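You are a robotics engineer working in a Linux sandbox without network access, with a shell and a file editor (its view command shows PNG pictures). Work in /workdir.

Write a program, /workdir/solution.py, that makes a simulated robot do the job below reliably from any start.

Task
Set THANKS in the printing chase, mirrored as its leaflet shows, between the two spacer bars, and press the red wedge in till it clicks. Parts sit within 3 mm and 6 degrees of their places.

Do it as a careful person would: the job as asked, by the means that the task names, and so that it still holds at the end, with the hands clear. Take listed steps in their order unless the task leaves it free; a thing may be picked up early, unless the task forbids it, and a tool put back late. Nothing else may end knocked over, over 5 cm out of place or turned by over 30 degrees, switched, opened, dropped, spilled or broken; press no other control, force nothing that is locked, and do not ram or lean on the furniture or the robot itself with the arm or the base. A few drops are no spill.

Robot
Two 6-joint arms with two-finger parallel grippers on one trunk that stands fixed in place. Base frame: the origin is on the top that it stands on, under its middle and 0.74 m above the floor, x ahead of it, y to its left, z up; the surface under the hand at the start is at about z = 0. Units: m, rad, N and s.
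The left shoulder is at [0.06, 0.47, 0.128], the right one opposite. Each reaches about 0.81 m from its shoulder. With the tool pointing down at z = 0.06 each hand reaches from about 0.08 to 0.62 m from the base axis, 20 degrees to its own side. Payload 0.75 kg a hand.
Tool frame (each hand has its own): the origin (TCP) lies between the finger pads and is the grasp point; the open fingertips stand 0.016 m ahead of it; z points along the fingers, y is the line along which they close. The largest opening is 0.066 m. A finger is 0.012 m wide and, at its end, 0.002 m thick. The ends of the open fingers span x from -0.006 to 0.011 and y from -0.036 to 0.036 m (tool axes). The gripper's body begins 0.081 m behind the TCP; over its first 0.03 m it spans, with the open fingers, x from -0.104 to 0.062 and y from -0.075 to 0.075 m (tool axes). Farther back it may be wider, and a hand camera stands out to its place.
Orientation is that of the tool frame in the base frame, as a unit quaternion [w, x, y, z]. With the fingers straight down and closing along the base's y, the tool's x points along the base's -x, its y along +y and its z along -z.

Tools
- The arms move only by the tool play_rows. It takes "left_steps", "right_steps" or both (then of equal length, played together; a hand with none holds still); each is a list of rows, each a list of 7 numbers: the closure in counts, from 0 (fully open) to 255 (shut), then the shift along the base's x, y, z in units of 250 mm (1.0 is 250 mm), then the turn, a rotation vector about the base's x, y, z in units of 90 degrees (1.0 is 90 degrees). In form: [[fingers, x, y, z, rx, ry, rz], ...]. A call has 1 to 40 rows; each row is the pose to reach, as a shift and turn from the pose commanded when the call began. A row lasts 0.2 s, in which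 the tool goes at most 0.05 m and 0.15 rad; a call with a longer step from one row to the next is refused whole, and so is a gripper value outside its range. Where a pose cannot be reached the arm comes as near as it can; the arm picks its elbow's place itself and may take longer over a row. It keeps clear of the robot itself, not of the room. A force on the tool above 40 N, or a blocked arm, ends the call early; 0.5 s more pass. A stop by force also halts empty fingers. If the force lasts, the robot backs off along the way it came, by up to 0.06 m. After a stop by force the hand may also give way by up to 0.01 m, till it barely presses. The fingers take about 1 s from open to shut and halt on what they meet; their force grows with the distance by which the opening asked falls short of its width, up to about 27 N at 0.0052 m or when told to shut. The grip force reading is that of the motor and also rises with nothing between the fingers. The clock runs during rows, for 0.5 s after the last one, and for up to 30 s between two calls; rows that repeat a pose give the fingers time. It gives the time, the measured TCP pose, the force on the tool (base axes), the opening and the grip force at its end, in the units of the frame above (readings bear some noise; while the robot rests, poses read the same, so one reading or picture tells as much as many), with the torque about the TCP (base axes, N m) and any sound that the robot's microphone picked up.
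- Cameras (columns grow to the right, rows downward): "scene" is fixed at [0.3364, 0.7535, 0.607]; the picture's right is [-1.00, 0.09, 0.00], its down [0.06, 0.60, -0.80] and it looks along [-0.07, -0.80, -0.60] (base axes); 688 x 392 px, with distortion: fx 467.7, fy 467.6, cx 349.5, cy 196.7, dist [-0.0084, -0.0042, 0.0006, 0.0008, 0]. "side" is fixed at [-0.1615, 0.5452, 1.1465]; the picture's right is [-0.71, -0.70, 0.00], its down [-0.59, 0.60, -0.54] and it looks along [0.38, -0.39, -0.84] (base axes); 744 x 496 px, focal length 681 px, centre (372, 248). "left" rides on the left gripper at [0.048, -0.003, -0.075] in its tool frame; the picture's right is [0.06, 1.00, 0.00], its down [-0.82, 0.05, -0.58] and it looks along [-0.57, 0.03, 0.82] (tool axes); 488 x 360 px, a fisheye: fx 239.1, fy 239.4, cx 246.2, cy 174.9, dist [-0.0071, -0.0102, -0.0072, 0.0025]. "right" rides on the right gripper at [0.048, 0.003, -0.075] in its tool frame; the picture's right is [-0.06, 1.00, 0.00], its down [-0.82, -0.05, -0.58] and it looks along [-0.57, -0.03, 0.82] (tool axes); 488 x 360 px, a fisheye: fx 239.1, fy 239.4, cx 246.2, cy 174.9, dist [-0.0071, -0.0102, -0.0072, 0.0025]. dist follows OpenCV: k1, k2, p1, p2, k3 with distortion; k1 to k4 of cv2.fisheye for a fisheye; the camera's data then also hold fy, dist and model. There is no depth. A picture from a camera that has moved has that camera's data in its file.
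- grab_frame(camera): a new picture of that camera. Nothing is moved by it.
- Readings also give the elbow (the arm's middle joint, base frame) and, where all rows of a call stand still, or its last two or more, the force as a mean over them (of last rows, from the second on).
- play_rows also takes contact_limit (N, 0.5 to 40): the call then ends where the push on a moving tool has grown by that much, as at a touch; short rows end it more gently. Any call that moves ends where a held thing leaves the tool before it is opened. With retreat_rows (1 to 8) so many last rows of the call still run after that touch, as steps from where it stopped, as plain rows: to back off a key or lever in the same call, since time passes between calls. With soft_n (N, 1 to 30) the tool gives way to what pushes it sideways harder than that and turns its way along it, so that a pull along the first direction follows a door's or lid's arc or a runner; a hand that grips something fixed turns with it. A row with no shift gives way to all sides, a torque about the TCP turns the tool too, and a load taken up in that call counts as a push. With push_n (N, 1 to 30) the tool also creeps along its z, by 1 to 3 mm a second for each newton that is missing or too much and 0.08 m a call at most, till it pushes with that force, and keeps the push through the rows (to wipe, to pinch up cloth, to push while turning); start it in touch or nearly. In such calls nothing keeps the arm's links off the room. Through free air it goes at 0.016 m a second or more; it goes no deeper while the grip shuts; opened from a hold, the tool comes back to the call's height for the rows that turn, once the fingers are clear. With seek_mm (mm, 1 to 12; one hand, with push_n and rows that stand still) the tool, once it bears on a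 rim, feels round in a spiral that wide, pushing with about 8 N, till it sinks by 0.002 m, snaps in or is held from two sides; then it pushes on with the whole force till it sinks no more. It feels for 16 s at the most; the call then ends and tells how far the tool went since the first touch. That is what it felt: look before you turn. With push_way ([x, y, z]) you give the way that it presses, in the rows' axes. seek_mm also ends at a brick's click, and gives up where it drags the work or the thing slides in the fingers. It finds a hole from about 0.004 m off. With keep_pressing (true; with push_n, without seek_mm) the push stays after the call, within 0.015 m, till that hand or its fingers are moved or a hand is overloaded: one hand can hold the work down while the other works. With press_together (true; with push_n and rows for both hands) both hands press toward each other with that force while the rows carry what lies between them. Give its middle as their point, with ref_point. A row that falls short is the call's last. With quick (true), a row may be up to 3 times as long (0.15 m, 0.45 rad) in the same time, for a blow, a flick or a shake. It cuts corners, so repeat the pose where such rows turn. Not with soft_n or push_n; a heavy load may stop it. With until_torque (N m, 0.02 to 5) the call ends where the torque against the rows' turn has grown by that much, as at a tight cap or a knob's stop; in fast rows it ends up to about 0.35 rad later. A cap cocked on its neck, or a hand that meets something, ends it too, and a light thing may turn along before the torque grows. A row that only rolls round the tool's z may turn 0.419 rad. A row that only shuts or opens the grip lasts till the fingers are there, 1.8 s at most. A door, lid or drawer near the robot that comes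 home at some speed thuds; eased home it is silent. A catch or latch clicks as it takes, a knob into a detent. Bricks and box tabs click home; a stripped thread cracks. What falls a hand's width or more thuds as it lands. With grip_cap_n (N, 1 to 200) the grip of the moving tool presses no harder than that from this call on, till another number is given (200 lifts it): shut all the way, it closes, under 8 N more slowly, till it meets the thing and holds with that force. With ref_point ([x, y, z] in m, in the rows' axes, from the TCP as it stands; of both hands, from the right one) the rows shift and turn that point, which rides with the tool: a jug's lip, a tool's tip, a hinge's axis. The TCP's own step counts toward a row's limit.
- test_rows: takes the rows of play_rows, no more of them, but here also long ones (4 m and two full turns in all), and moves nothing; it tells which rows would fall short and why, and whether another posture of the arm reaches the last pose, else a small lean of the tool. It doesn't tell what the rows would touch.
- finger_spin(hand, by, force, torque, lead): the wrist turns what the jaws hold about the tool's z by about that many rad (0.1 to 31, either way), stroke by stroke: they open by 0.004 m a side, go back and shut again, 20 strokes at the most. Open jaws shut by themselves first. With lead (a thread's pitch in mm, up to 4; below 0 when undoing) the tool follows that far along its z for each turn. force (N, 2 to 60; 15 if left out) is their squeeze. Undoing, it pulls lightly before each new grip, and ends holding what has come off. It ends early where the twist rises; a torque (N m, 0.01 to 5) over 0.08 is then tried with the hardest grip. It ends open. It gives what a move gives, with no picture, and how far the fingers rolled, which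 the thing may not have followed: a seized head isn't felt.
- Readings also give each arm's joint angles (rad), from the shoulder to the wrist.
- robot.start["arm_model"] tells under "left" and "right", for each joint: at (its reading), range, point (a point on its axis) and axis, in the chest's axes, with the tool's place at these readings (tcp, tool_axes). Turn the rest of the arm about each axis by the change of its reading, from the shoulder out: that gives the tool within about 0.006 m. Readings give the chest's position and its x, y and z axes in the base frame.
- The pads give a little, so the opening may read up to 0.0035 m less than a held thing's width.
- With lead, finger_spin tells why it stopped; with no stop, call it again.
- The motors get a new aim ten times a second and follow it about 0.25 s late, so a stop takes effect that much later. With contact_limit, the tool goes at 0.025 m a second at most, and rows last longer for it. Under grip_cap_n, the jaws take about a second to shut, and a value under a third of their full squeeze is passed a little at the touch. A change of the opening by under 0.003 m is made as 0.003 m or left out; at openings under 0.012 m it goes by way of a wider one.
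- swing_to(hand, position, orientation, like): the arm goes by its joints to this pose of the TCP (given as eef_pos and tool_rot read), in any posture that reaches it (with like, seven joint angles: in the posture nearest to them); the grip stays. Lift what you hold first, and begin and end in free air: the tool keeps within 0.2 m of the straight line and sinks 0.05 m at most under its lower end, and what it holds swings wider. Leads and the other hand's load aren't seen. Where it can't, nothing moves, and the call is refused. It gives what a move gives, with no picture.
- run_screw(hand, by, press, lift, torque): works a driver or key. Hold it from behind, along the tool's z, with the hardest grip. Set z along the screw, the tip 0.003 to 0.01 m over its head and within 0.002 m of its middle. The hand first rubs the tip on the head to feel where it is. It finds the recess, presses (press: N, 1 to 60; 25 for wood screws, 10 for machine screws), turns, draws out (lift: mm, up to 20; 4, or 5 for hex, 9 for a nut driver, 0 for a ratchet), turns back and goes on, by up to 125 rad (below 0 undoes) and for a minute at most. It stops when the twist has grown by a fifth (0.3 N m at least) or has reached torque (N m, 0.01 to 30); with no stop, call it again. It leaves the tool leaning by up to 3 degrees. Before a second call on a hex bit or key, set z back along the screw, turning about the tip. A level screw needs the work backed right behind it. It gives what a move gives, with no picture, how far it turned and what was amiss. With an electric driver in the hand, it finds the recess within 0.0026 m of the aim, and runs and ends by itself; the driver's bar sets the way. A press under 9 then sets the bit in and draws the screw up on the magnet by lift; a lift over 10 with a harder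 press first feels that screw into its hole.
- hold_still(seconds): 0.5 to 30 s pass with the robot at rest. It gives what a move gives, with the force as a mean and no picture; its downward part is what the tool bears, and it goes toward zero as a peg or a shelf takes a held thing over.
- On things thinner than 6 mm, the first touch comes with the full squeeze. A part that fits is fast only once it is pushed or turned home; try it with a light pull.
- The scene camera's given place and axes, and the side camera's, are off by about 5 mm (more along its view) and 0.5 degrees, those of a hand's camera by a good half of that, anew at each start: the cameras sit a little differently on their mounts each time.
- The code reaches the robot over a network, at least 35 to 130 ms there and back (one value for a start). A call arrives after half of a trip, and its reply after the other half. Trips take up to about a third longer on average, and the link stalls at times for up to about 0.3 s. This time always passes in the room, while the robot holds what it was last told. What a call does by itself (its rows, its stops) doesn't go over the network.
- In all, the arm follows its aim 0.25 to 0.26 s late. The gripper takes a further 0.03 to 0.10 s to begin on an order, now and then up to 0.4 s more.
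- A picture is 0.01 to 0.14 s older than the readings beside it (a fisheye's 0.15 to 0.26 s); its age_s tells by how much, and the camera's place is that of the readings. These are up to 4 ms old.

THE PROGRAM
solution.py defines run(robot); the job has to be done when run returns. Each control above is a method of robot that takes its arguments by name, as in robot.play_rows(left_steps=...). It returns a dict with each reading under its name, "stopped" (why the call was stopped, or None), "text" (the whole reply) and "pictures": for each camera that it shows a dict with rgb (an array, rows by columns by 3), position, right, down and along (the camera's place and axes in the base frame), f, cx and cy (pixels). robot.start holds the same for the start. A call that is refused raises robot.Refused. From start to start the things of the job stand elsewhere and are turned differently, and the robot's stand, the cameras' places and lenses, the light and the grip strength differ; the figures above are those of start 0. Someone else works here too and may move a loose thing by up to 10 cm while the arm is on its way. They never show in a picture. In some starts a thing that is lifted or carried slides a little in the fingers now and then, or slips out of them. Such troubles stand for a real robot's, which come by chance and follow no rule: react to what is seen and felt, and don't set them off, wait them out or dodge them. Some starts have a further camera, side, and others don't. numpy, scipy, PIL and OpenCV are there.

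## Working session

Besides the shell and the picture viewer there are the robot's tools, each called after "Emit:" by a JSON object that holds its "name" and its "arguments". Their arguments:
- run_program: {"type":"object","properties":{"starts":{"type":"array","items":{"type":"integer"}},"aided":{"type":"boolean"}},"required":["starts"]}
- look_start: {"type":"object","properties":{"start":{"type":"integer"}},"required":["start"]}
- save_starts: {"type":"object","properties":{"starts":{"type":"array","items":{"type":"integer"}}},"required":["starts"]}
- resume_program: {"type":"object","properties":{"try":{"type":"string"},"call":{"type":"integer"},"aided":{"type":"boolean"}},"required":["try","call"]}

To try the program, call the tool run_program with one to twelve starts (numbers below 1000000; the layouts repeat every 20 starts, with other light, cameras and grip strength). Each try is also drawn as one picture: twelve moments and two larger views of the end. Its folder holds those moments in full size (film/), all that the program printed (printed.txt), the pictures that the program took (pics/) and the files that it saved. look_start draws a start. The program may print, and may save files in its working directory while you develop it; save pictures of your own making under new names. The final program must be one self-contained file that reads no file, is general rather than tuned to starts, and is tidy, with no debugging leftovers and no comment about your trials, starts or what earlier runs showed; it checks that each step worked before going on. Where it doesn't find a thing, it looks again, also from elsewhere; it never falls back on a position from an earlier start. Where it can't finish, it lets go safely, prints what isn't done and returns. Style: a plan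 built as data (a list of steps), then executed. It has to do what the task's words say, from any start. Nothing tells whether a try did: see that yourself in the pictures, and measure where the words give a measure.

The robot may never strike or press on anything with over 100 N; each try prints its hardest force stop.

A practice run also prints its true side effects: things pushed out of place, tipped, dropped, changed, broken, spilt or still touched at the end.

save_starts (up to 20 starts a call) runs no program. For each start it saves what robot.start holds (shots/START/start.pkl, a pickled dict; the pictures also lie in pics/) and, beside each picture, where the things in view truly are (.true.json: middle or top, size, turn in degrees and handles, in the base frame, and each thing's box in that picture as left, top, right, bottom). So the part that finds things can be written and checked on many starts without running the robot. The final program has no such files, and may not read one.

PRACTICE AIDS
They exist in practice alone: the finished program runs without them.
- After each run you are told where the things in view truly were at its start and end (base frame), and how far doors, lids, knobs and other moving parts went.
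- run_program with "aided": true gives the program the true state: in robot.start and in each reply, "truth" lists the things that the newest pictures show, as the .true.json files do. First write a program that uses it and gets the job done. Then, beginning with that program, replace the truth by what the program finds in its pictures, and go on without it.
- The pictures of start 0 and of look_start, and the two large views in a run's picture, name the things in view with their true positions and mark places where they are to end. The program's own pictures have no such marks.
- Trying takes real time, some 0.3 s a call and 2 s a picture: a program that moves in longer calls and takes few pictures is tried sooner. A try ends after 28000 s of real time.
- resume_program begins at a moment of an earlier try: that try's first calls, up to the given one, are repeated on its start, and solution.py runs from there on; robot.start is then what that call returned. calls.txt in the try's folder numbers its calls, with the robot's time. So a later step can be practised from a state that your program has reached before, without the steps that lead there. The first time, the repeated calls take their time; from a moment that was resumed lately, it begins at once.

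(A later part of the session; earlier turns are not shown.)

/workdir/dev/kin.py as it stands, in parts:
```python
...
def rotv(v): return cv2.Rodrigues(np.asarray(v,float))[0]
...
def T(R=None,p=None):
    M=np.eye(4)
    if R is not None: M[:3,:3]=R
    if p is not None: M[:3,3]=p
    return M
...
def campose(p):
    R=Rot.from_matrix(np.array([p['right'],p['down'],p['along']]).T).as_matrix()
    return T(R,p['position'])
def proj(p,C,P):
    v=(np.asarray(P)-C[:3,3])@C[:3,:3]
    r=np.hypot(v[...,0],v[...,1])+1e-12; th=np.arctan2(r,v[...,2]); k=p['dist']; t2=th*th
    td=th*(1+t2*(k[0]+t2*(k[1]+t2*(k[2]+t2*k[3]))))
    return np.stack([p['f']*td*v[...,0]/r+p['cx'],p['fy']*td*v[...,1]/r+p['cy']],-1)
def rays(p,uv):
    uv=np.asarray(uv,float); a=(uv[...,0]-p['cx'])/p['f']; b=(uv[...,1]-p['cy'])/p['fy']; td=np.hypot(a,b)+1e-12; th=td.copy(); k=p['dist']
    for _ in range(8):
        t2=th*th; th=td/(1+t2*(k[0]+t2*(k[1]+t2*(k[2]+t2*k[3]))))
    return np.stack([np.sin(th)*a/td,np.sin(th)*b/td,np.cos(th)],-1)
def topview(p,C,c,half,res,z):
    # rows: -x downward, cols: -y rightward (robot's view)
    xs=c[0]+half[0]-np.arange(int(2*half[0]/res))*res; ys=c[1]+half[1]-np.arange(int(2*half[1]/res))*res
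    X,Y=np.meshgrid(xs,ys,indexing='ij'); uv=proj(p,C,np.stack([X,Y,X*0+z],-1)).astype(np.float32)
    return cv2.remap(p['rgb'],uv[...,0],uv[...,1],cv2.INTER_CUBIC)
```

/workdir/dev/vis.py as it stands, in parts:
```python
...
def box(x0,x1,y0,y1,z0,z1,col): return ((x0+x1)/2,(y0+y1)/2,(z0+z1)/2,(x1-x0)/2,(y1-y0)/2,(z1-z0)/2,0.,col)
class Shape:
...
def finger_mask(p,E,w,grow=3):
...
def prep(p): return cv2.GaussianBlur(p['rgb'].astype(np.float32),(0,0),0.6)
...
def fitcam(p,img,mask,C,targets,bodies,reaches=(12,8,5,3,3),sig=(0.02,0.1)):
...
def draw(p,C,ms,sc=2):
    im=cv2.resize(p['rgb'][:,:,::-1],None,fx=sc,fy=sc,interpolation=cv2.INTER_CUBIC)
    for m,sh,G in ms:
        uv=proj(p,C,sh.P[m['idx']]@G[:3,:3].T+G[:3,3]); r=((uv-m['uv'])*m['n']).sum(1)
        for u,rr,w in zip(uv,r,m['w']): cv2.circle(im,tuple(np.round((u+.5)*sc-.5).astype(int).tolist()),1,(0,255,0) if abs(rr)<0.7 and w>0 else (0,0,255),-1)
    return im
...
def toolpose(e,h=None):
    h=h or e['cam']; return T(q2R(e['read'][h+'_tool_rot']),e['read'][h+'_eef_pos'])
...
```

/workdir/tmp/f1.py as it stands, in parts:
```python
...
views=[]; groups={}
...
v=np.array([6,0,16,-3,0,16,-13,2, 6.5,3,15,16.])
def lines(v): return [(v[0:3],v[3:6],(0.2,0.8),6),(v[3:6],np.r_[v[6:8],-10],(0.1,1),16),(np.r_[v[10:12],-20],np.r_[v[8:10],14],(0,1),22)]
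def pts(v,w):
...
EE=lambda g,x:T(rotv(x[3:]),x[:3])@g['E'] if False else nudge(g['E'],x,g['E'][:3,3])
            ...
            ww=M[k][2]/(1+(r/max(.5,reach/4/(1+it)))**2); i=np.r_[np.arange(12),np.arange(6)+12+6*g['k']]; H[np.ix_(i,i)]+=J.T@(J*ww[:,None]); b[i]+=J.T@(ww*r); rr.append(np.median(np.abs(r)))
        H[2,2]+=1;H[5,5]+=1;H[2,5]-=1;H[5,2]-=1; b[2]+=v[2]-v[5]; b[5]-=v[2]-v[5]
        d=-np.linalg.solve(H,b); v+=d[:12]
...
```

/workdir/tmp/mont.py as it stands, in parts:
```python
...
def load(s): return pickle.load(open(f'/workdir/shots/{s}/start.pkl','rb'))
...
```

View /workdir/tmp/a.png

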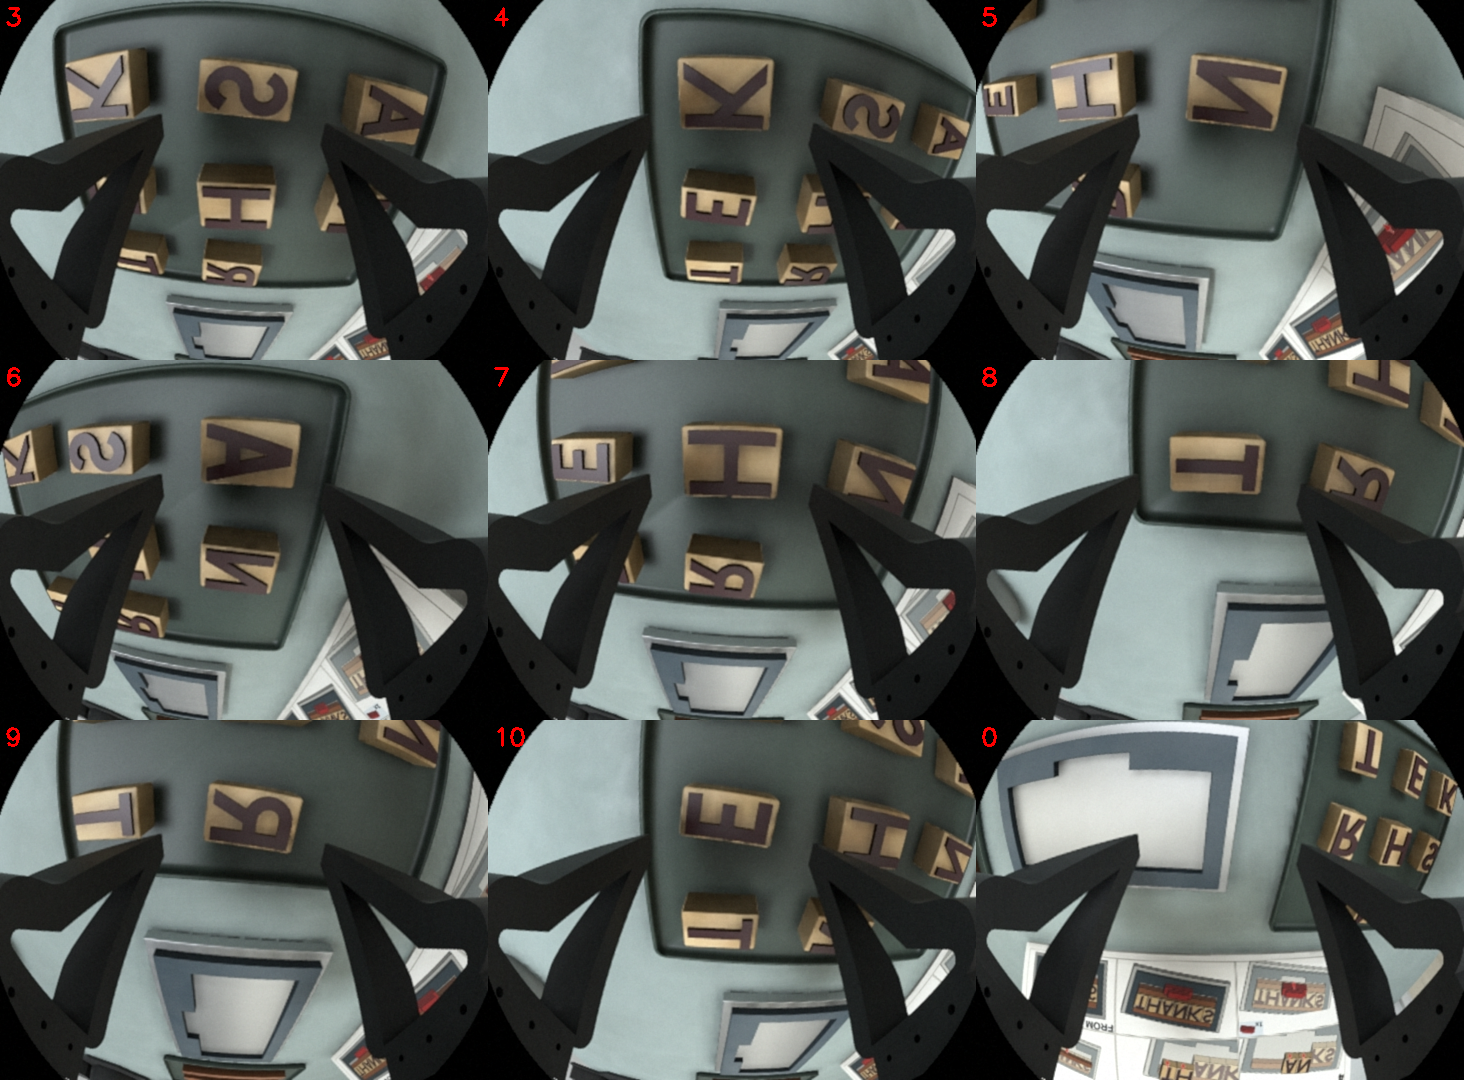

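```bash
cd /workdir; cat > tmp/g1.py <<'E'
import sys,time; sys.path.insert(0,'dev')
from vis import *
W=dict(t=25,h=31,a=28,n=30,k=32,s=24,e=22,r=26)
out=[]
for run in ('007_start10','007_start8'):
    log=pickle.load(open(f'runs/{run}/log.pkl','rb'))
    for i in range(3,19):
        e=log[i]; p=e['pic']; L=e['name']; C=campose(p); E=np.linalg.inv(toolpose(e))@C
        t=[t for t in e['truth'] if t['name']==f'letter {L} block'][0]
        yaw=np.radians(t.get('yaw',t.get('turn',t.get('yaw_deg',0)))); c=np.array(t['centre'])
        if i==3: print(t)
        mask=finger_mask(p,E,e['read']['left_width'],5); img=prep(p)
        # coarse: woodness
        best=None
        for z in (0.005,0.01,0.015,0.02,0.025,0.03,0.035,0.04,0.045):
            tv=topview(p,C,c,(0.06,0.06),0.001,z).astype(np.float32); wd=np.clip((tv[...,0]-tv[...,2])/8,-1,1)
            for dy in (-8,-4,0,4,8):
                X,Y=np.meshgrid(0.03-np.arange(61)*.001,0.03-np.arange(61)*.001,indexing='ij'); q=np.stack([X,Y,X*0],-1)@rotv([0,0,yaw+np.radians(dy)])
                ins=(np.abs(q[...,0])<W[L]/2e3)&(np.abs(q[...,1])<0.02); ring=(np.abs(q[...,0])<W[L]/2e3+.004)&(np.abs(q[...,1])<0.024)&~ins; inn=ins&~((np.abs(q[...,0])<W[L]/2e3-.003)&(np.abs(q[...,1])<0.017))
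                s=cv2.matchTemplate(wd,(inn/inn.sum()-ring/ring.sum()).astype(np.float32),cv2.TM_CCORR); k=np.unravel_index(s.argmax(),s.shape)
                if best is None or s.max()>best[0]: best=(s.max(),z,dy,c[:2]+0.03-np.array(k)*.001)
        G=T(rotv([0,0,yaw+np.radians(best[2])]),[*best[3],best[1]-0.021])
        sh=Shape([box(-W[L]/2,W[L]/2,-20,20,0,21,'wood')],gap=1.5)
        C2,ms,r,w,cov=fitcam(p,img,mask,C,[(sh,G)],[(sh,G)],(8,5,3,3),(0.01,0.03))
        Cl=np.linalg.inv(G)@C2
        out.append(dict(run=run,i=i,L=L,C=Cl)); 
        o=out[-1]; o['tv']=topview(p,Cl,(0,0),(0.018,0.022),0.0002,0.0225); o['d']=draw(p,C2,ms,1)
        print(run,i,L,best[:3],np.median(np.abs(r)).round(2),(Cl[:3,3]*1e3).round())
pickle.dump(out,open('tmp/g1.pkl','wb'))
im=np.vstack([np.hstack([np.rot90(o['tv'],-1)[:,:,::-1] for L in 'thanksre' for o in [[o for o in out if o['L']==L][k]]]) for k in range(4)])
cv2.imwrite('tmp/a.png',im)
E
python tmp/g1.py
```

```text
{'name': 'letter s block', 'centre': [0.336, 0.276, 0.016], 'size': [0.024, 0.04, 0.023], 'yaw': -91.0, 'tilt': 0, 'foot_top_z': [0.004, 0.027]}
007_start10 3 s (np.float32(1.2632154), 0.03, 0) 0.59 [-27.   0. 119.]
007_start10 4 k (np.float32(1.1582079), 0.03, 0) 0.21 [-24.   6. 122.]
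007_start10 5 n (np.float32(1.2915642), 0.03, -4) 0.11 [-27.  -6. 120.]
007_start10 6 a (np.float32(1.2819486), 0.03, -4) 0.45 [-20.  -0. 119.]
007_start10 7 h (np.float32(1.2420049), 0.03, -4) 0.16 [-25.   2. 117.]
007_start10 8 t (np.float32(1.1207603), 0.035, -4) 0.29 [-27.   2. 121.]
007_start10 9 r (np.float32(1.1407875), 0.035, -4) 0.24 [-23.  -6. 122.]
007_start10 10 e (np.float32(1.0701637), 0.035, 0) 0.2 [-24.   1. 120.]
007_start10 11 s (np.float32(1.358679), 0.03, -4) 0.13 [-10.  22. 121.]
007_start10 12 k (np.float32(1.2721124), 0.035, -4) 0.15 [-11.  25. 119.]
007_start10 13 n (np.float32(1.3106705), 0.03, -4) 0.14 [-14.  16. 118.]
007_start10 14 a (np.float32(1.3119518), 0.03, -4) 0.16 [ -6.  22. 116.]
007_start10 15 h (np.float32(1.299797), 0.03, -4) 0.16 [-11.  24. 114.]
007_start10 16 t (np.float32(1.3303876), 0.035, -4) 0.14 [-13.  25. 118.]
007_start10 17 r (np.float32(1.2364633), 0.035, -4) 0.1 [-14.  20. 117.]
007_start10 18 e (np.float32(1.2458594), 0.035, -4) 0.16 [-13.  26. 118.]
{'name': 'letter s block', 'centre': [0.291, 0.215, 0.016], 'size': [0.024, 0.04, 0.023], 'yaw': -13.0, 'tilt': 0, 'foot_top_z': [0.004, 0.027]}
007_start8 3 s (np.float32(0.6565706), 0.03, 4) 0.14 [ -6.  23. 120.]
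007_start8 4 k (np.float32(0.66292953), 0.035, 0) 0.55 [  1.  29. 119.]
007_start8 5 n (np.float32(0.68265074), 0.03, 4) 0.27 [-26.  -2. 114.]
007_start8 6 a (np.float32(0.6859282), 0.03, 0) 0.2 [-24. -11. 115.]
007_start8 7 h (np.float32(0.6182929), 0.035, 4) 0.23 [-29.   4. 121.]
007_start8 8 t (np.float32(0.53243995), 0.035, 0) 0.29 [-28.  -1. 121.]
007_start8 9 r (np.float32(0.5617962), 0.035, 0) 0.27 [-27.  -4. 120.]
007_start8 10 e (np.float32(0.49278274), 0.03, 4) 0.24 [-27.   4. 118.]
007_start8 11 s (np.float32(0.6919019), 0.03, 4) 0.46 [ 24.   6. 122.]
007_start8 12 k (np.float32(0.66479445), 0.03, 4) 0.13 [ 22.   0. 118.]
007_start8 13 n (np.float32(0.76682246), 0.03, 4) 0.15 [ -2.  26. 115.]
007_start8 14 a (np.float32(0.79224634), 0.03, 4) 0.12 [-10.  23. 115.]
007_start8 15 h (np.float32(0.70120955), 0.03, 4) 0.14 [ -2.  25. 119.]
007_start8 16 t (np.float32(0.66765606), 0.03, 4) 0.13 [ -7.  25. 119.]
007_start8 17 r (np.float32(0.6752628), 0.03, 0) 0.1 [ -8.  19. 117.]
007_start8 18 e (np.float32(0.65543157), 0.03, 0) 0.11 [ -5.  25. 118.]
```

View /workdir/tmp/a.png

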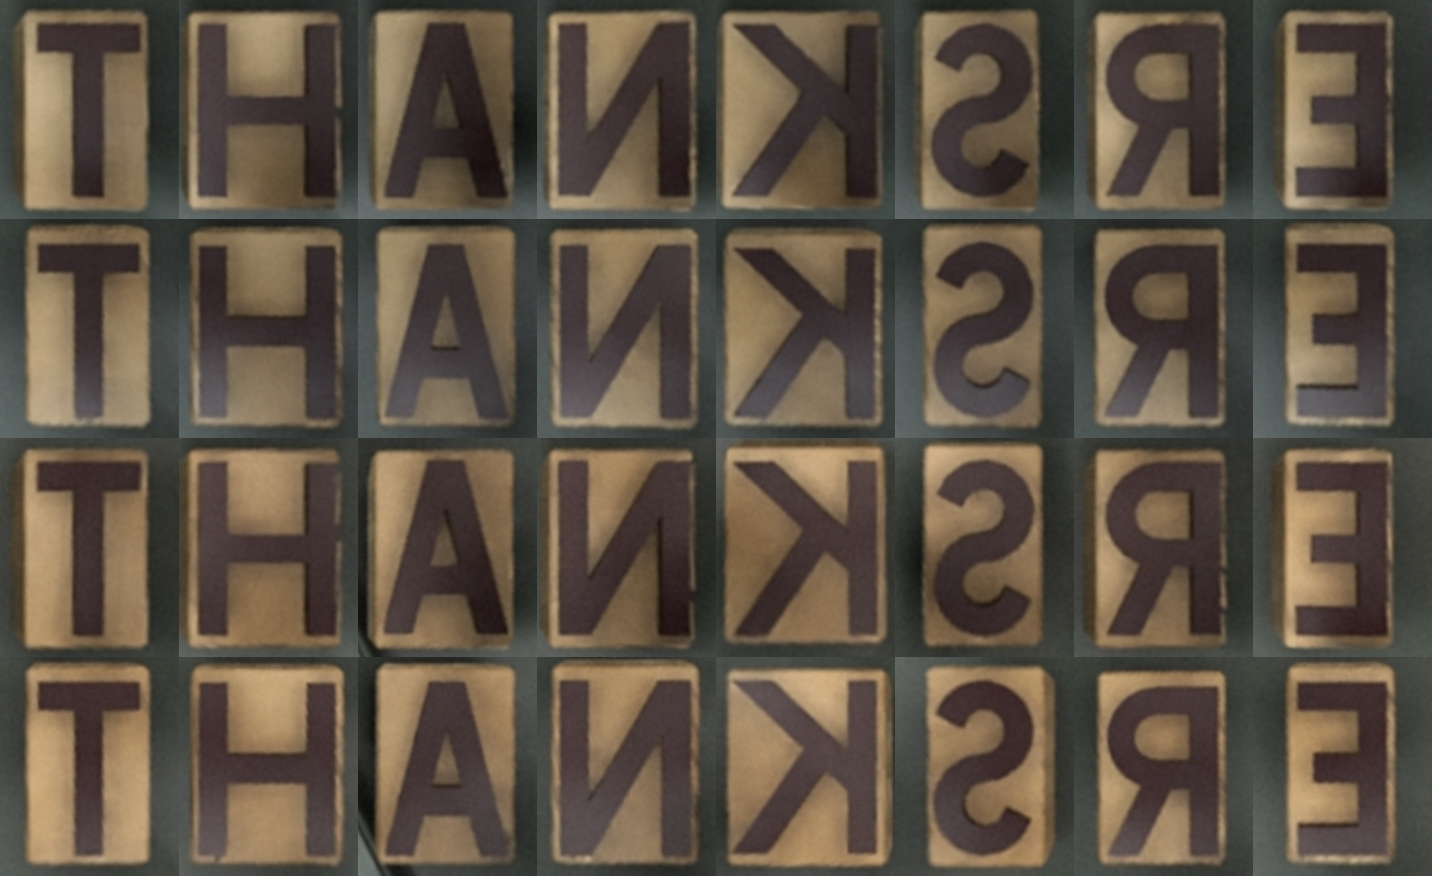

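```bash
cd /workdir; cat > tmp/v4.py <<'E'
import pickle,cv2,numpy as np,sys
ims=[]
for run in ('007_start10','007_start8'):
    log=pickle.load(open(f'runs/{run}/log.pkl','rb'))
    for i in (23,25,27,29,31,33):
        im=log[i]['pic']['rgb'].astype(float); red=(im[...,0]-im[...,1]>45)&(im[...,1]<im[...,2]+12)
        n,lab,st,cen=cv2.connectedComponentsWithStats(red.astype(np.uint8)); k=1+st[1:,4].argmax(); c=cen[k]
        p=cv2.getRectSubPix(log[i]['pic']['rgb'],(160,130),tuple(c)); ims.append(cv2.resize(p[:,:,::-1],None,fx=2.5,fy=2.5,interpolation=cv2.INTER_CUBIC))
cv2.imwrite('tmp/a.png',np.vstack([np.hstack(ims[i:i+3]) for i in range(0,12,3)]))
E
python tmp/v4.py
```

```text
(no output)
```

View /workdir/tmp/a.png

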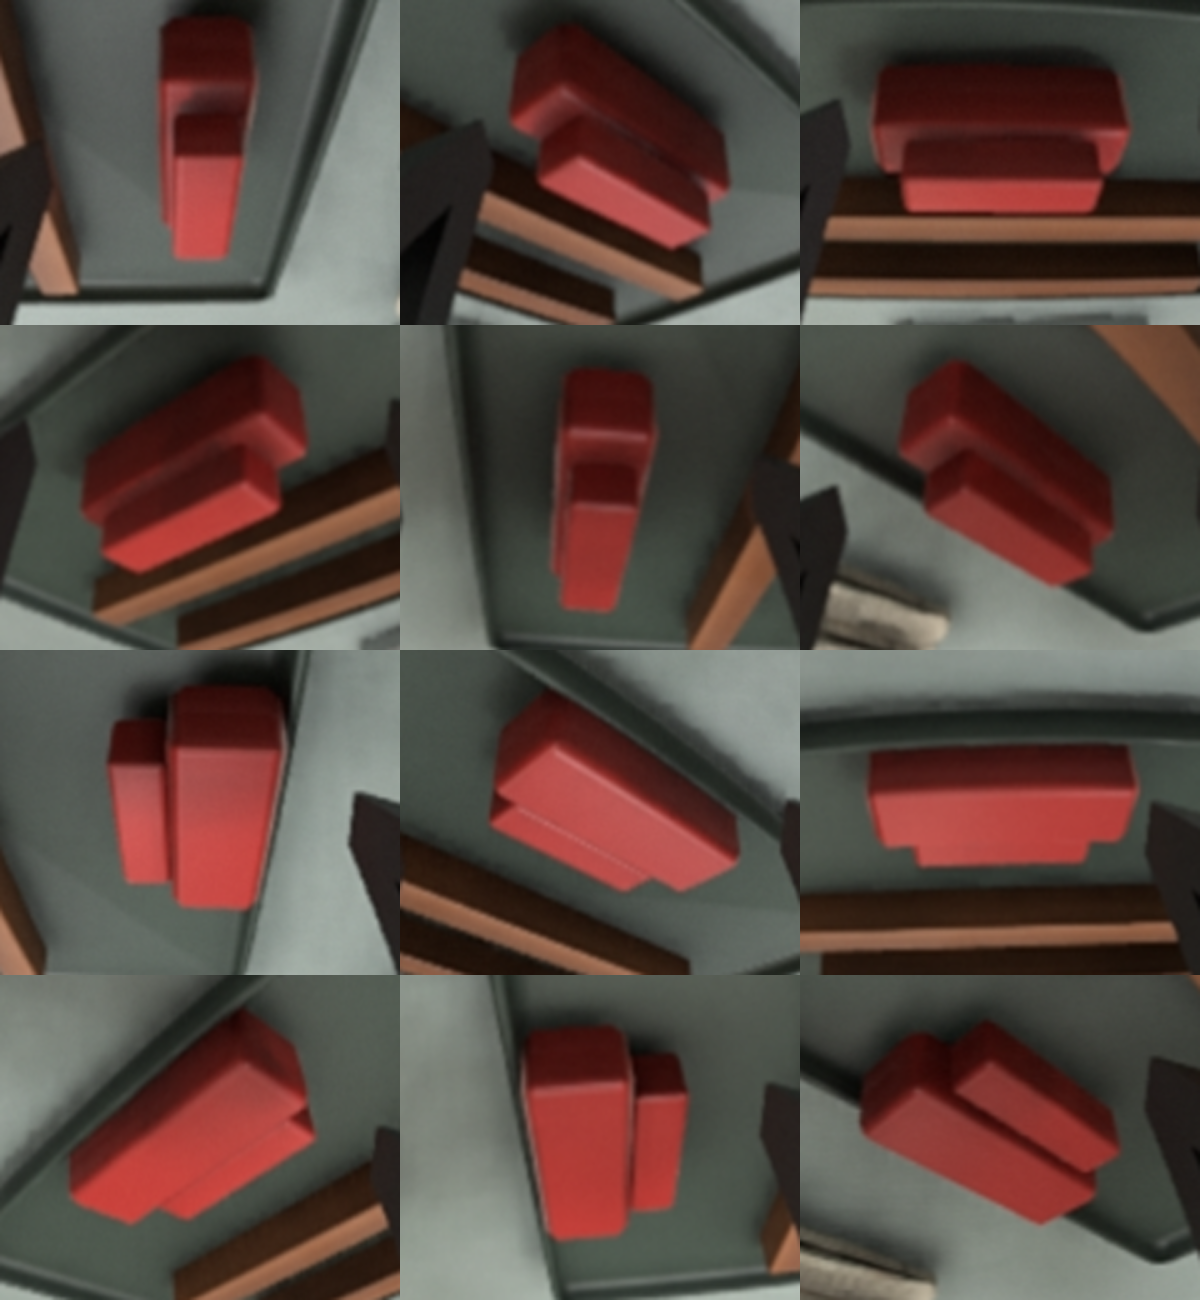

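```bash
cd /workdir; sed -e 's/def lines(v): return \[(v\[0:3\],v\[3:6\],(0.2,0.8),6),/def lines(v): return [/' -e 's/H\[2,2\]+=1;H\[5,5\]+=1;H\[2,5\]-=1;H\[5,2\]-=1; b\[2\]+=v\[2\]-v\[5\]; b\[5\]-=v\[2\]-v\[5\]/H[5,5]+=1e6/' tmp/f1.py > tmp/f2.py
cat >> tmp/f2.py <<'E'
pickle.dump({k:g['x'] for k,g in groups.items()},open('tmp/mount.pkl','wb'))
ims=[]
out=np.array([(-60,7,-70),(-26,6.5,-52),(-1.2,0,17),(8.8,0,17),(8.8,2,17),(20,26,-38),(25,32,-40),(25,90,-40),(0,90,-75)])*1e-3
for k in (0,7,40,41,42,43):
    g,p,img,w=views[k]; E=EE(g,g['x']); im=cv2.resize(np.clip(p['rgb'][:,:,::-1]/255.,0,1)**.6*255,None,fx=4,fy=4,interpolation=cv2.INTER_CUBIC).clip(0,255).astype(np.uint8)
    for sg in(-1,1):
        ps=np.vstack([a+(b-a)*np.linspace(0,1,8)[:,None] for a,b in zip(out,np.roll(out,-1,0))])
        uv=proj(p,E,(ps+[0,w/2,0])*[1,sg,1]); cv2.polylines(im,[np.round((uv+.5)*4-.5).astype(np.int32)],True,(0,255,0),1)
    c=proj(p,E,np.array([0,-w/2,0.012]))*4; ims.append(im[int(c[1])-200:int(c[1])+250,int(c[0])-300:int(c[0])+150])
cv2.imwrite('tmp/a.png',np.vstack([np.hstack(ims[:3]),np.hstack(ims[3:])]))
E
python tmp/f2.py
```

```text
[  6.     0.    16.    -2.04   0.63  16.   -11.02   3.03   9.08   2.46  15.76  17.72] [0.11 0.69 2.45]
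[  6.     0.    16.    -1.59   0.42  16.   -10.6    2.8    9.39   1.86  15.82  17.98] [0.12 0.2  0.24]
[  6.     0.    16.    -1.53   0.4   16.   -10.57   2.8    9.29   2.01  15.86  17.68] [0.13 0.21 0.28]
[  6.     0.    16.    -1.53   0.4   16.   -10.57   2.8    9.3    1.98  15.85  17.71] [0.13 0.2  0.3 ]
[  6.     0.    16.    -1.39   0.12  16.   -10.59   2.63   9.24   2.72  15.97  17.69] [0.07 0.1  0.16]
[  6.     0.    16.    -1.32   0.1   16.   -10.56   2.63   9.21   2.8   15.95  17.73] [0.11 0.13 0.2 ]
[-0.0001  0.1815  0.003  -0.4637  0.0016  0.4108] [2.7931 1.5789 3.6365 1.6122 1.5629 2.6869]
(10, 'left') [-6.2  1.2  3.7 -2.7  3.2 -4.2]
(10, 'right') [ 4.  -1.  -5.   2.2 -1.2 -0.1]
(5, 'left') [ 0.8 -0.1 -1.2  0.9 -1.2 -1.4]
(5, 'right') [-0.5  1.5 -2.2  3.4  1.7 -2.3]
[0.11 0.12 0.09 0.1  0.09 0.09 0.1  0.1  0.11 0.09 0.13 0.12 0.11 0.08 0.1  0.07 0.11 0.07 0.16 0.09 0.15 0.15 0.08 0.08 0.14 0.11 0.1  0.1  0.12 0.11 0.11 0.11 0.15
 0.12 0.12 0.11 0.11 0.08 0.12 0.1  0.1  0.11 0.1  0.11 0.13 0.12 0.1  0.11 0.11 0.2  0.08 0.09 0.11 0.12 0.12 0.1  0.1  0.12 0.11 0.13]
```

View /workdir/tmp/a.png

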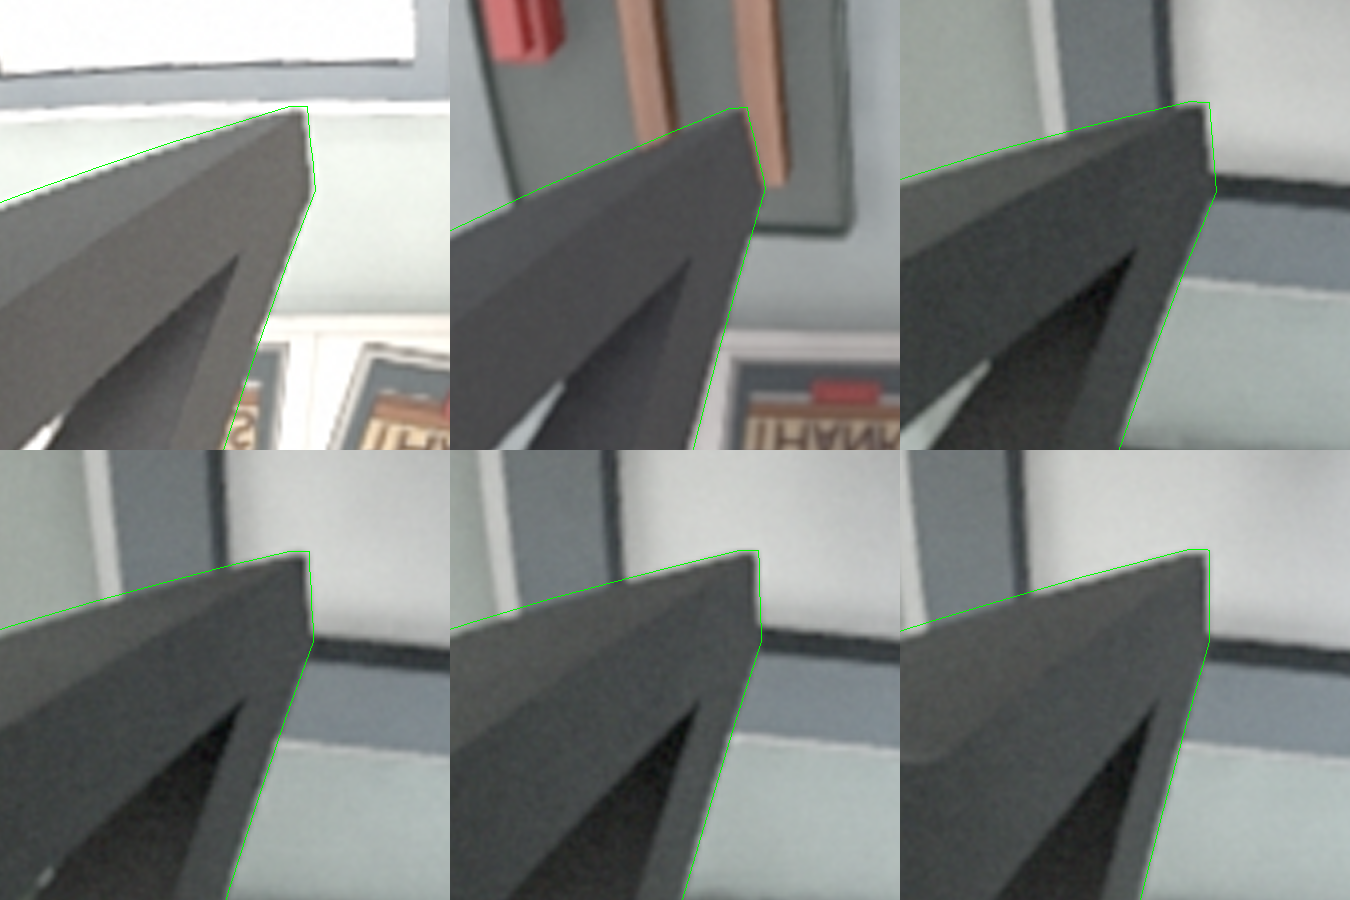

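```bash
mkdir -p /workdir/src; cd /workdir; cat > src/a_geom.py <<'E'
"""Set THANKS, mirrored, in the printing chase between two bars and lock it with the wedge.

The hand cameras track edge models of the chase and the parts.  Every picture also
refines a model of each arm's own errors, so the arms are steered in true coordinates.
"""
import cv2
import numpy as np
from scipy.spatial.transform import Rotation

MM = 1e-3
DEG = np.pi / 180
inv = np.linalg.inv
norm = np.linalg.norm


# ---------------------------------------------------------------- geometry

def rot(vector):
    return cv2.Rodrigues(np.asarray(vector, float))[0]


def rotvec(matrix):
    return Rotation.from_matrix(matrix[:3, :3]).as_rotvec()


def pose(place=(0, 0, 0), turn=np.eye(3)):
    G = np.eye(4)
    G[:3, :3], G[:3, 3] = turn, place
    return G


def flat(x=0., y=0., z=0., yaw=0.):
    return pose((x, y, z), rot((0, 0, yaw)))


def yaw_of(G):
    return np.arctan2(G[1, 0], G[0, 0])


def wrap(angle):
    return (angle + np.pi) % (2 * np.pi) - np.pi


def apply(G, points):
    return np.asarray(points) @ G[:3, :3].T + G[:3, 3]


def nudged(G, step):
    """G shifted by step[:3] and turned about its own origin by step[3:], in outer axes."""
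    return pose(G[:3, 3] + step[:3], rot(step[3:]) @ G[:3, :3])


def gap(A, B):
    """The step that takes pose B to pose A."""
    return np.r_[A[:3, 3] - B[:3, 3], rotvec(A[:3, :3] @ B[:3, :3].T)]


def twists(point, axes=np.eye(3)):
    """Columns: the motions of shifting along the axes and of turning about them at point."""
    return np.block([[axes, np.cross(point, axes.T).T], [np.zeros((3, 3)), axes]])


# ---------------------------------------------------------------- shapes (sizes in mm)

COLOURS = {  # (upper faces, side faces)
    'bed': ((205, 205, 205), (110, 110, 110)),
    'frame': ((85, 98, 112), (25, 28, 32)),
    'wood': ((215, 175, 120), (110, 80, 40)),
    'bar': ((175, 110, 75), (80, 40, 20)),
    'red': ((195, 55, 55), (120, 20, 20)),
}
TABLE_COLOUR, INK_COLOUR = (160, 165, 165), (85, 65, 75)
STROKE, CAP, BLOCK_TOP, GLYPH_TOP = 5.8, 17.2, 21., 23.


def line(x0, y0, x1, y1):
    return np.linspace((x0, y0), (x1, y1), int(np.hypot(x1 - x0, y1 - y0) / 2) + 2)


def arc(x, y, radius, start, end):
    a = np.linspace(start, end, int(abs(end - start) / 15)) * DEG
    return np.c_[x + radius * np.cos(a), y + radius * np.sin(a)]


GLYPHS = {  # block width and the strokes' middle lines, as they show on the block
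    'T': (24.6, [line(-10.2, 14.3, 10.2, 14.3), line(0, 14, 0, -18)]),
    'H': (31.0, [line(-10.6, -18, -10.6, 18), line(10.6, -18, 10.6, 18), line(-10, 0, 10, 0)]),
    'A': (28.4, [line(-.5, 19, 9.7, -19), line(.5, 19, -9.7, -19), line(-6, -6.5, 6, -6.5)]),
    'N': (30.0, [line(-10.1, -18, -10.1, 18), line(10.1, -18, 10.1, 18), line(-10.6, -19, 10.6, 19)]),
    'K': (32.0, [line(11.3, -18, 11.3, 18), line(-12.3, 20, 10, -2.3), line(-12.1, -20, 4, 2.5)]),
    'S': (24.0, [arc(0, 7.15, 7.15, 155, -92), arc(0, -7.15, 7.15, -25, -272)]),
    'R': (26.0, [line(8.2, -18, 8.2, 18), line(8, 14.3, -1, 14.3), arc(-.5, 6.6, 7.7, 88, 272),
                 line(8, -1.1, -1, -1.1), line(-8.3, -19, .5, -2)]),
    'E': (22.0, [line(6.1, -18, 6.1, 18), line(6, 14.3, -9, 14.3), line(6, -14.3, -9, -14.3),
                 line(6, 0, -5.8, 0)]),
}


class Shape:
    """Boxes (x0, x1, y0, y1, z0, z1, colour), raised strokes, and points along their edges."""

    def __init__(self, boxes, strokes=(), spacing=2.5):
        ends = np.array([box[:6] for box in boxes], float).reshape(-1, 3, 2) * MM
        self.middles, self.halves = ends.mean(2), (ends[..., 1] - ends[..., 0]) / 2
        self.colours = np.array([COLOURS[box[6]] for box in boxes], float)
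        self.low, self.high = ends[..., 0].min(0), ends[..., 1].max(0)
        self.corners = np.array(np.meshgrid(*zip(self.low, self.high))).reshape(3, -1).T
        points, ways, outs = [], [], []
        for middle, half in zip(self.middles, self.halves):
            for axis in range(3):
                n = int(2 * half[axis] / MM / spacing + .3)
                for side in ((1, 1), (1, -1), (-1, 1), (-1, -1)):
                    unit = np.c_[(np.arange(n) + .5) / max(n, 1) * 2 - 1, np.tile(side, (n, 1))]
                    points.append(middle + np.roll(unit, axis, 1) * half)
                    ways.append(np.tile(np.eye(3)[axis], (n, 1)))
                    outs.append(np.zeros((n, 3)))
        self.ink = np.zeros((500, 500), np.uint8)  # ten pixels to the millimetre
        sides = []
        for path in strokes:
            way = np.gradient(path, axis=0)
            out = (way / norm(way, axis=1)[:, None])[:, ::-1] * (1, -1)
            pair = [(path + s * out * STROKE / 2, s * out) for s in (1, -1)]
            outline = np.vstack([pair[0][0], pair[1][0][::-1]])
            cv2.fillPoly(self.ink, [np.round(outline * 10 + 250).astype(np.int32)], 1)
            sides += [(edge[1:-1], out[1:-1]) for edge, out in pair]
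        self.ink[np.abs(np.arange(500) - 250) > CAP * 10] = 0
        for edge, out in sides:
            keep = ~self.inked(edge + .5 * out) & ~self.inked(edge + 1.5 * out) & self.inked(edge - out)
            edge, out, zero = edge[keep], out[keep], np.zeros(keep.sum())
            points.append(np.c_[edge, zero + GLYPH_TOP] * MM)
            ways.append(np.c_[-out[:, 1], out[:, 0], zero])
            outs.append(np.c_[out, zero])
        self.points, self.ways, self.outs = np.vstack(points), np.vstack(ways), np.vstack(outs)

    def inked(self, xy):
        at = np.clip(np.round(xy * 10 + 250).astype(int), 0, 499)
        return self.ink[at[..., 1], at[..., 0]] > 0


BED, RIM = 12., 20.                                   # heights of the chase's bed and frame
FAR, NEAR, NOTCH, SIDE = 45.4, -32.2, -44.5, 86.2     # its inner walls
CHASE = Shape([(-66.3, 66.3, -107.5, 107.5, 0, BED, 'bed'),
               (FAR, 59.1, -100, 100, BED, RIM, 'frame'),
               (-58.4, FAR, SIDE, 100, BED, RIM, 'frame'),
               (-58.4, FAR, -100, -SIDE, BED, RIM, 'frame'),
               (-58.4, NEAR, 30.8, SIDE, BED, RIM, 'frame'),
               (-58.4, NEAR, -SIDE, -30.8, BED, RIM, 'frame'),
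               (-58.4, NOTCH, -30.8, 30.8, BED, RIM, 'frame')], spacing=3.5)
BAR = Shape([(-84.5, 84.5, -7, 7, 0, 16, 'bar')])
WEDGE = Shape([(-30, 30, -10, 10, 0, 22, 'red'), (-24, 24, -7, 7, 22, 34, 'red')], spacing=2)
LETTERS = {name: Shape([(-width / 2, width / 2, -20, 20, 0, BLOCK_TOP, 'wood')], strokes, 2)
           for name, (width, strokes) in GLYPHS.items()}

# A finger in the tool's axes, y counted outward from its pad: two edges, and its outline.
FINGER_EDGES = np.array([[(-2.2, .35, 13.4), (-10.56, 2.63, -10)],
                         [(15.95, 17.73, -20), (9.21, 2.8, 14)]]) * MM
FINGER_OUTLINE = np.array([(-60, 7, -70), (-26, 6.5, -52), (-1.2, 0, 17), (8.8, 0, 17), (8.8, 2, 17),
                           (20, 26, -38), (25, 32, -40), (25, 90, -40), (0, 90, -75)]) * MM


def cast(bodies, origin, rays):
    """Depth and expected colour of what each ray meets among bodies, given as (shape, pose)."""
    depth, colour = np.full(len(rays), 9.), np.full((len(rays), 3), np.nan)
    for shape, G in bodies:
        to = apply(G, (shape.low + shape.high) / 2) - origin
        near = np.nonzero(to @ to - (rays @ to) ** 2 < (norm(shape.high - shape.low) * .55) ** 2)[0]
        local = rays[near] @ G[:3, :3]
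        local[np.abs(local) < 1e-9] = 1e-9
        start, up = (origin - G[:3, 3]) @ G[:3, :3], np.abs(G[2, :3]).argmax()
        for middle, half, (top, side) in zip(shape.middles, shape.halves, shape.colours):
            mid, span = (middle - start) / local, half / np.abs(local)
            t = (mid - span).max(1)
            hit = (t < (mid + span).min(1)) & (t > 0) & (t < depth[near])
            depth[near[hit]] = t[hit]
            colour[near[hit]] = np.where(((mid - span)[hit].argmax(1) == up)[:, None], top, side)
    return depth, colour


class Chain:
    """An arm's six joints, as its readings describe it."""
    JOINTS = [0, 1, 3, 4, 5, 6]

    def __init__(self, start, hand):
        model, chest = start['arm_model'][hand], np.array(start['chest position'])
        axes = np.array(start['chest axes']).T
        self.zero = np.array(model['at'])[self.JOINTS]
        self.range = np.array(model['range'])[self.JOINTS]
        self.points = np.array(model['point'])[self.JOINTS] @ axes.T + chest
        self.axes = np.array(model['axis'])[self.JOINTS] @ axes.T
        self.axes /= norm(self.axes, axis=1)[:, None]
        self.home = pose(axes @ model['tcp'] + chest, rot(rotvec(axes @ np.array(model['tool_axes']).T)))

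    def forward(self, q):
        """The tool's pose, and each joint's place and axis."""
        G, points, axes = np.eye(4), [], []
        for point, axis, angle in zip(self.points, self.axes, q - self.zero):
            points.append(apply(G, point))
            axes.append(G[:3, :3] @ axis)
            R = rot(axis * angle)
            G = G @ pose(point - R @ point, R)
        return G @ self.home, np.array(points), np.array(axes)

    def solve(self, goal, q):
        """Joint angles near q that put the tool at goal, or None."""
        for _ in range(40):
            G, points, axes = self.forward(q)
            error = gap(goal, G)
            if np.abs(error).max() < 1e-6:
                return q
            J = np.vstack([np.cross(axes, G[:3, 3] - points).T, axes.T])
            step = np.linalg.solve(J.T @ J + 1e-7 * np.eye(6), J.T @ error)
            q = q + step * min(1, .3 / np.abs(step).max())
        return None

    def load(self, q):
        """The torque of the arm's own weight on each joint."""
        G, points, axes = self.forward(q)
        masses = (((points[1] + points[2]) / 2, .8, 1), ((points[2] + points[4]) / 2, .7, 3),
                  (points[4] + .08 * G[:3, 2], .9, 5))
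        return sum(9.81 * kg * (np.cross(at - points, (0, 0, -1)) * axes).sum(1) * (np.arange(6) <= last)
                   for at, kg, last in masses)


def read_pose(reading, hand):
    w, x, y, z = reading[hand + '_tool_rot']
    return pose(reading[hand + '_eef_pos'], Rotation.from_quat((x, y, z, w)).as_matrix())


E
python - <<'E'
import pickle
st=pickle.load(open('/workdir/shots/10/start.pkl','rb'))
print(st['arm_model']); print(st.keys()); print({k:v for k,v in st['pictures']['left'].items() if k!='rgb'})
E
```

```text
{'left': {'at': [0.8964, 0.23998, 0.0, 1.30952, 0.00105, 1.61495, 0.89134], 'range': [[-3.05433, 3.05433], [-1.81514, 1.22173], [0.0, 0.0], [0.03491, 3.10669], [-3.05433, 3.05433], [-1.8326, 2.19911], [-3.05433, 3.05433]], 'point': [[0.06, 0.47, -0.048], [0.06, 0.47, 0.0], [0.06, 0.47, 0.0], [0.1406, 0.3691, 0.2773], [0.2655, 0.213, 0.2816], [0.3279, 0.1349, 0.2837], [0.3264, 0.1367, 0.179]], 'axis': [[0.0, 0.0, -1.0], [0.781, 0.6245, 0.0], [0.0, 0.0, 0.0], [0.781, 0.6245, 0.0], [-0.6243, 0.7809, -0.0214], [0.7811, 0.6245, -0.001], [0.015, -0.0172, 0.9997]], 'slides': [False, False, False, False, False, False, False], 'tcp': [0.325, 0.1383, 0.084], 'tool_axes': [[-0.9999, 0.0041, 0.0143], [0.0044, 0.9998, 0.0171], [-0.0142, 0.0172, -0.9998]]}, 'right': {'at': [0.93131, 0.39863, 0.0, 1.07233, 0.00017, 1.69192, 0.92188], 'range': [[-3.05433, 3.05433], [-1.81514, 1.22173], [0.0, 0.0], [0.03491, 3.10669], [-3.05433, 3.05433], [-1.8326, 2.19911], [-3.05433, 3.05433]], 'point': [[0.06, -0.47, -0.048], [0.06, -0.47, 0.0], [0.06, -0.47, 0.0], [0.1623, -0.3325, 0.2534], [0.281, -0.1729, 0.2733], [0.3404, -0.093, 0.2833], [0.3391, -0.0948, 0.1786]], 'axis': [[0.0, 0.0, 1.0], [-0.8024, 0.5968, 0.0], [0.0, 0.0, 0.0], [-0.8024, 0.5968, 0.0], [0.5939, 0.7984, 0.0997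], [-0.8024, 0.5968, 0.0002], [-0.0128, -0.017, -0.9998]], 'slides': [False, False, False, False, False, False, False], 'tcp': [0.3379, -0.0964, 0.0836], 'tool_axes': [[-0.9999, -0.0085, 0.0122], [-0.0087, 0.9998, -0.0169], [-0.0121, -0.017, -0.9998]]}}
dict_keys(['stopped', 'text', 'time_s', 'left_eef_pos', 'left_tool_rot', 'left_force', 'left_torque', 'left_width', 'left_finger_force', 'left_joint angles', 'left_elbow', 'right_eef_pos', 'right_tool_rot', 'right_force', 'right_torque', 'right_width', 'right_finger_force', 'right_joint angles', 'right_elbow', 'chest position', 'chest axes', 'pictures', 'arm_model'])
{'position': array([0.2778, 0.1348, 0.2873]), 'right': array([-0.0545,  0.9984,  0.0174]), 'down': array([0.8249, 0.0352, 0.5641]), 'along': array([ 0.5626,  0.0452, -0.8255]), 'f': 239.1, 'cx': 246.2, 'cy': 174.9, 'fy': 239.4, 'dist': array([-0.0071, -0.0102, -0.0072,  0.0025]), 'model': 'fisheye', 'age_s': 0.211}
```

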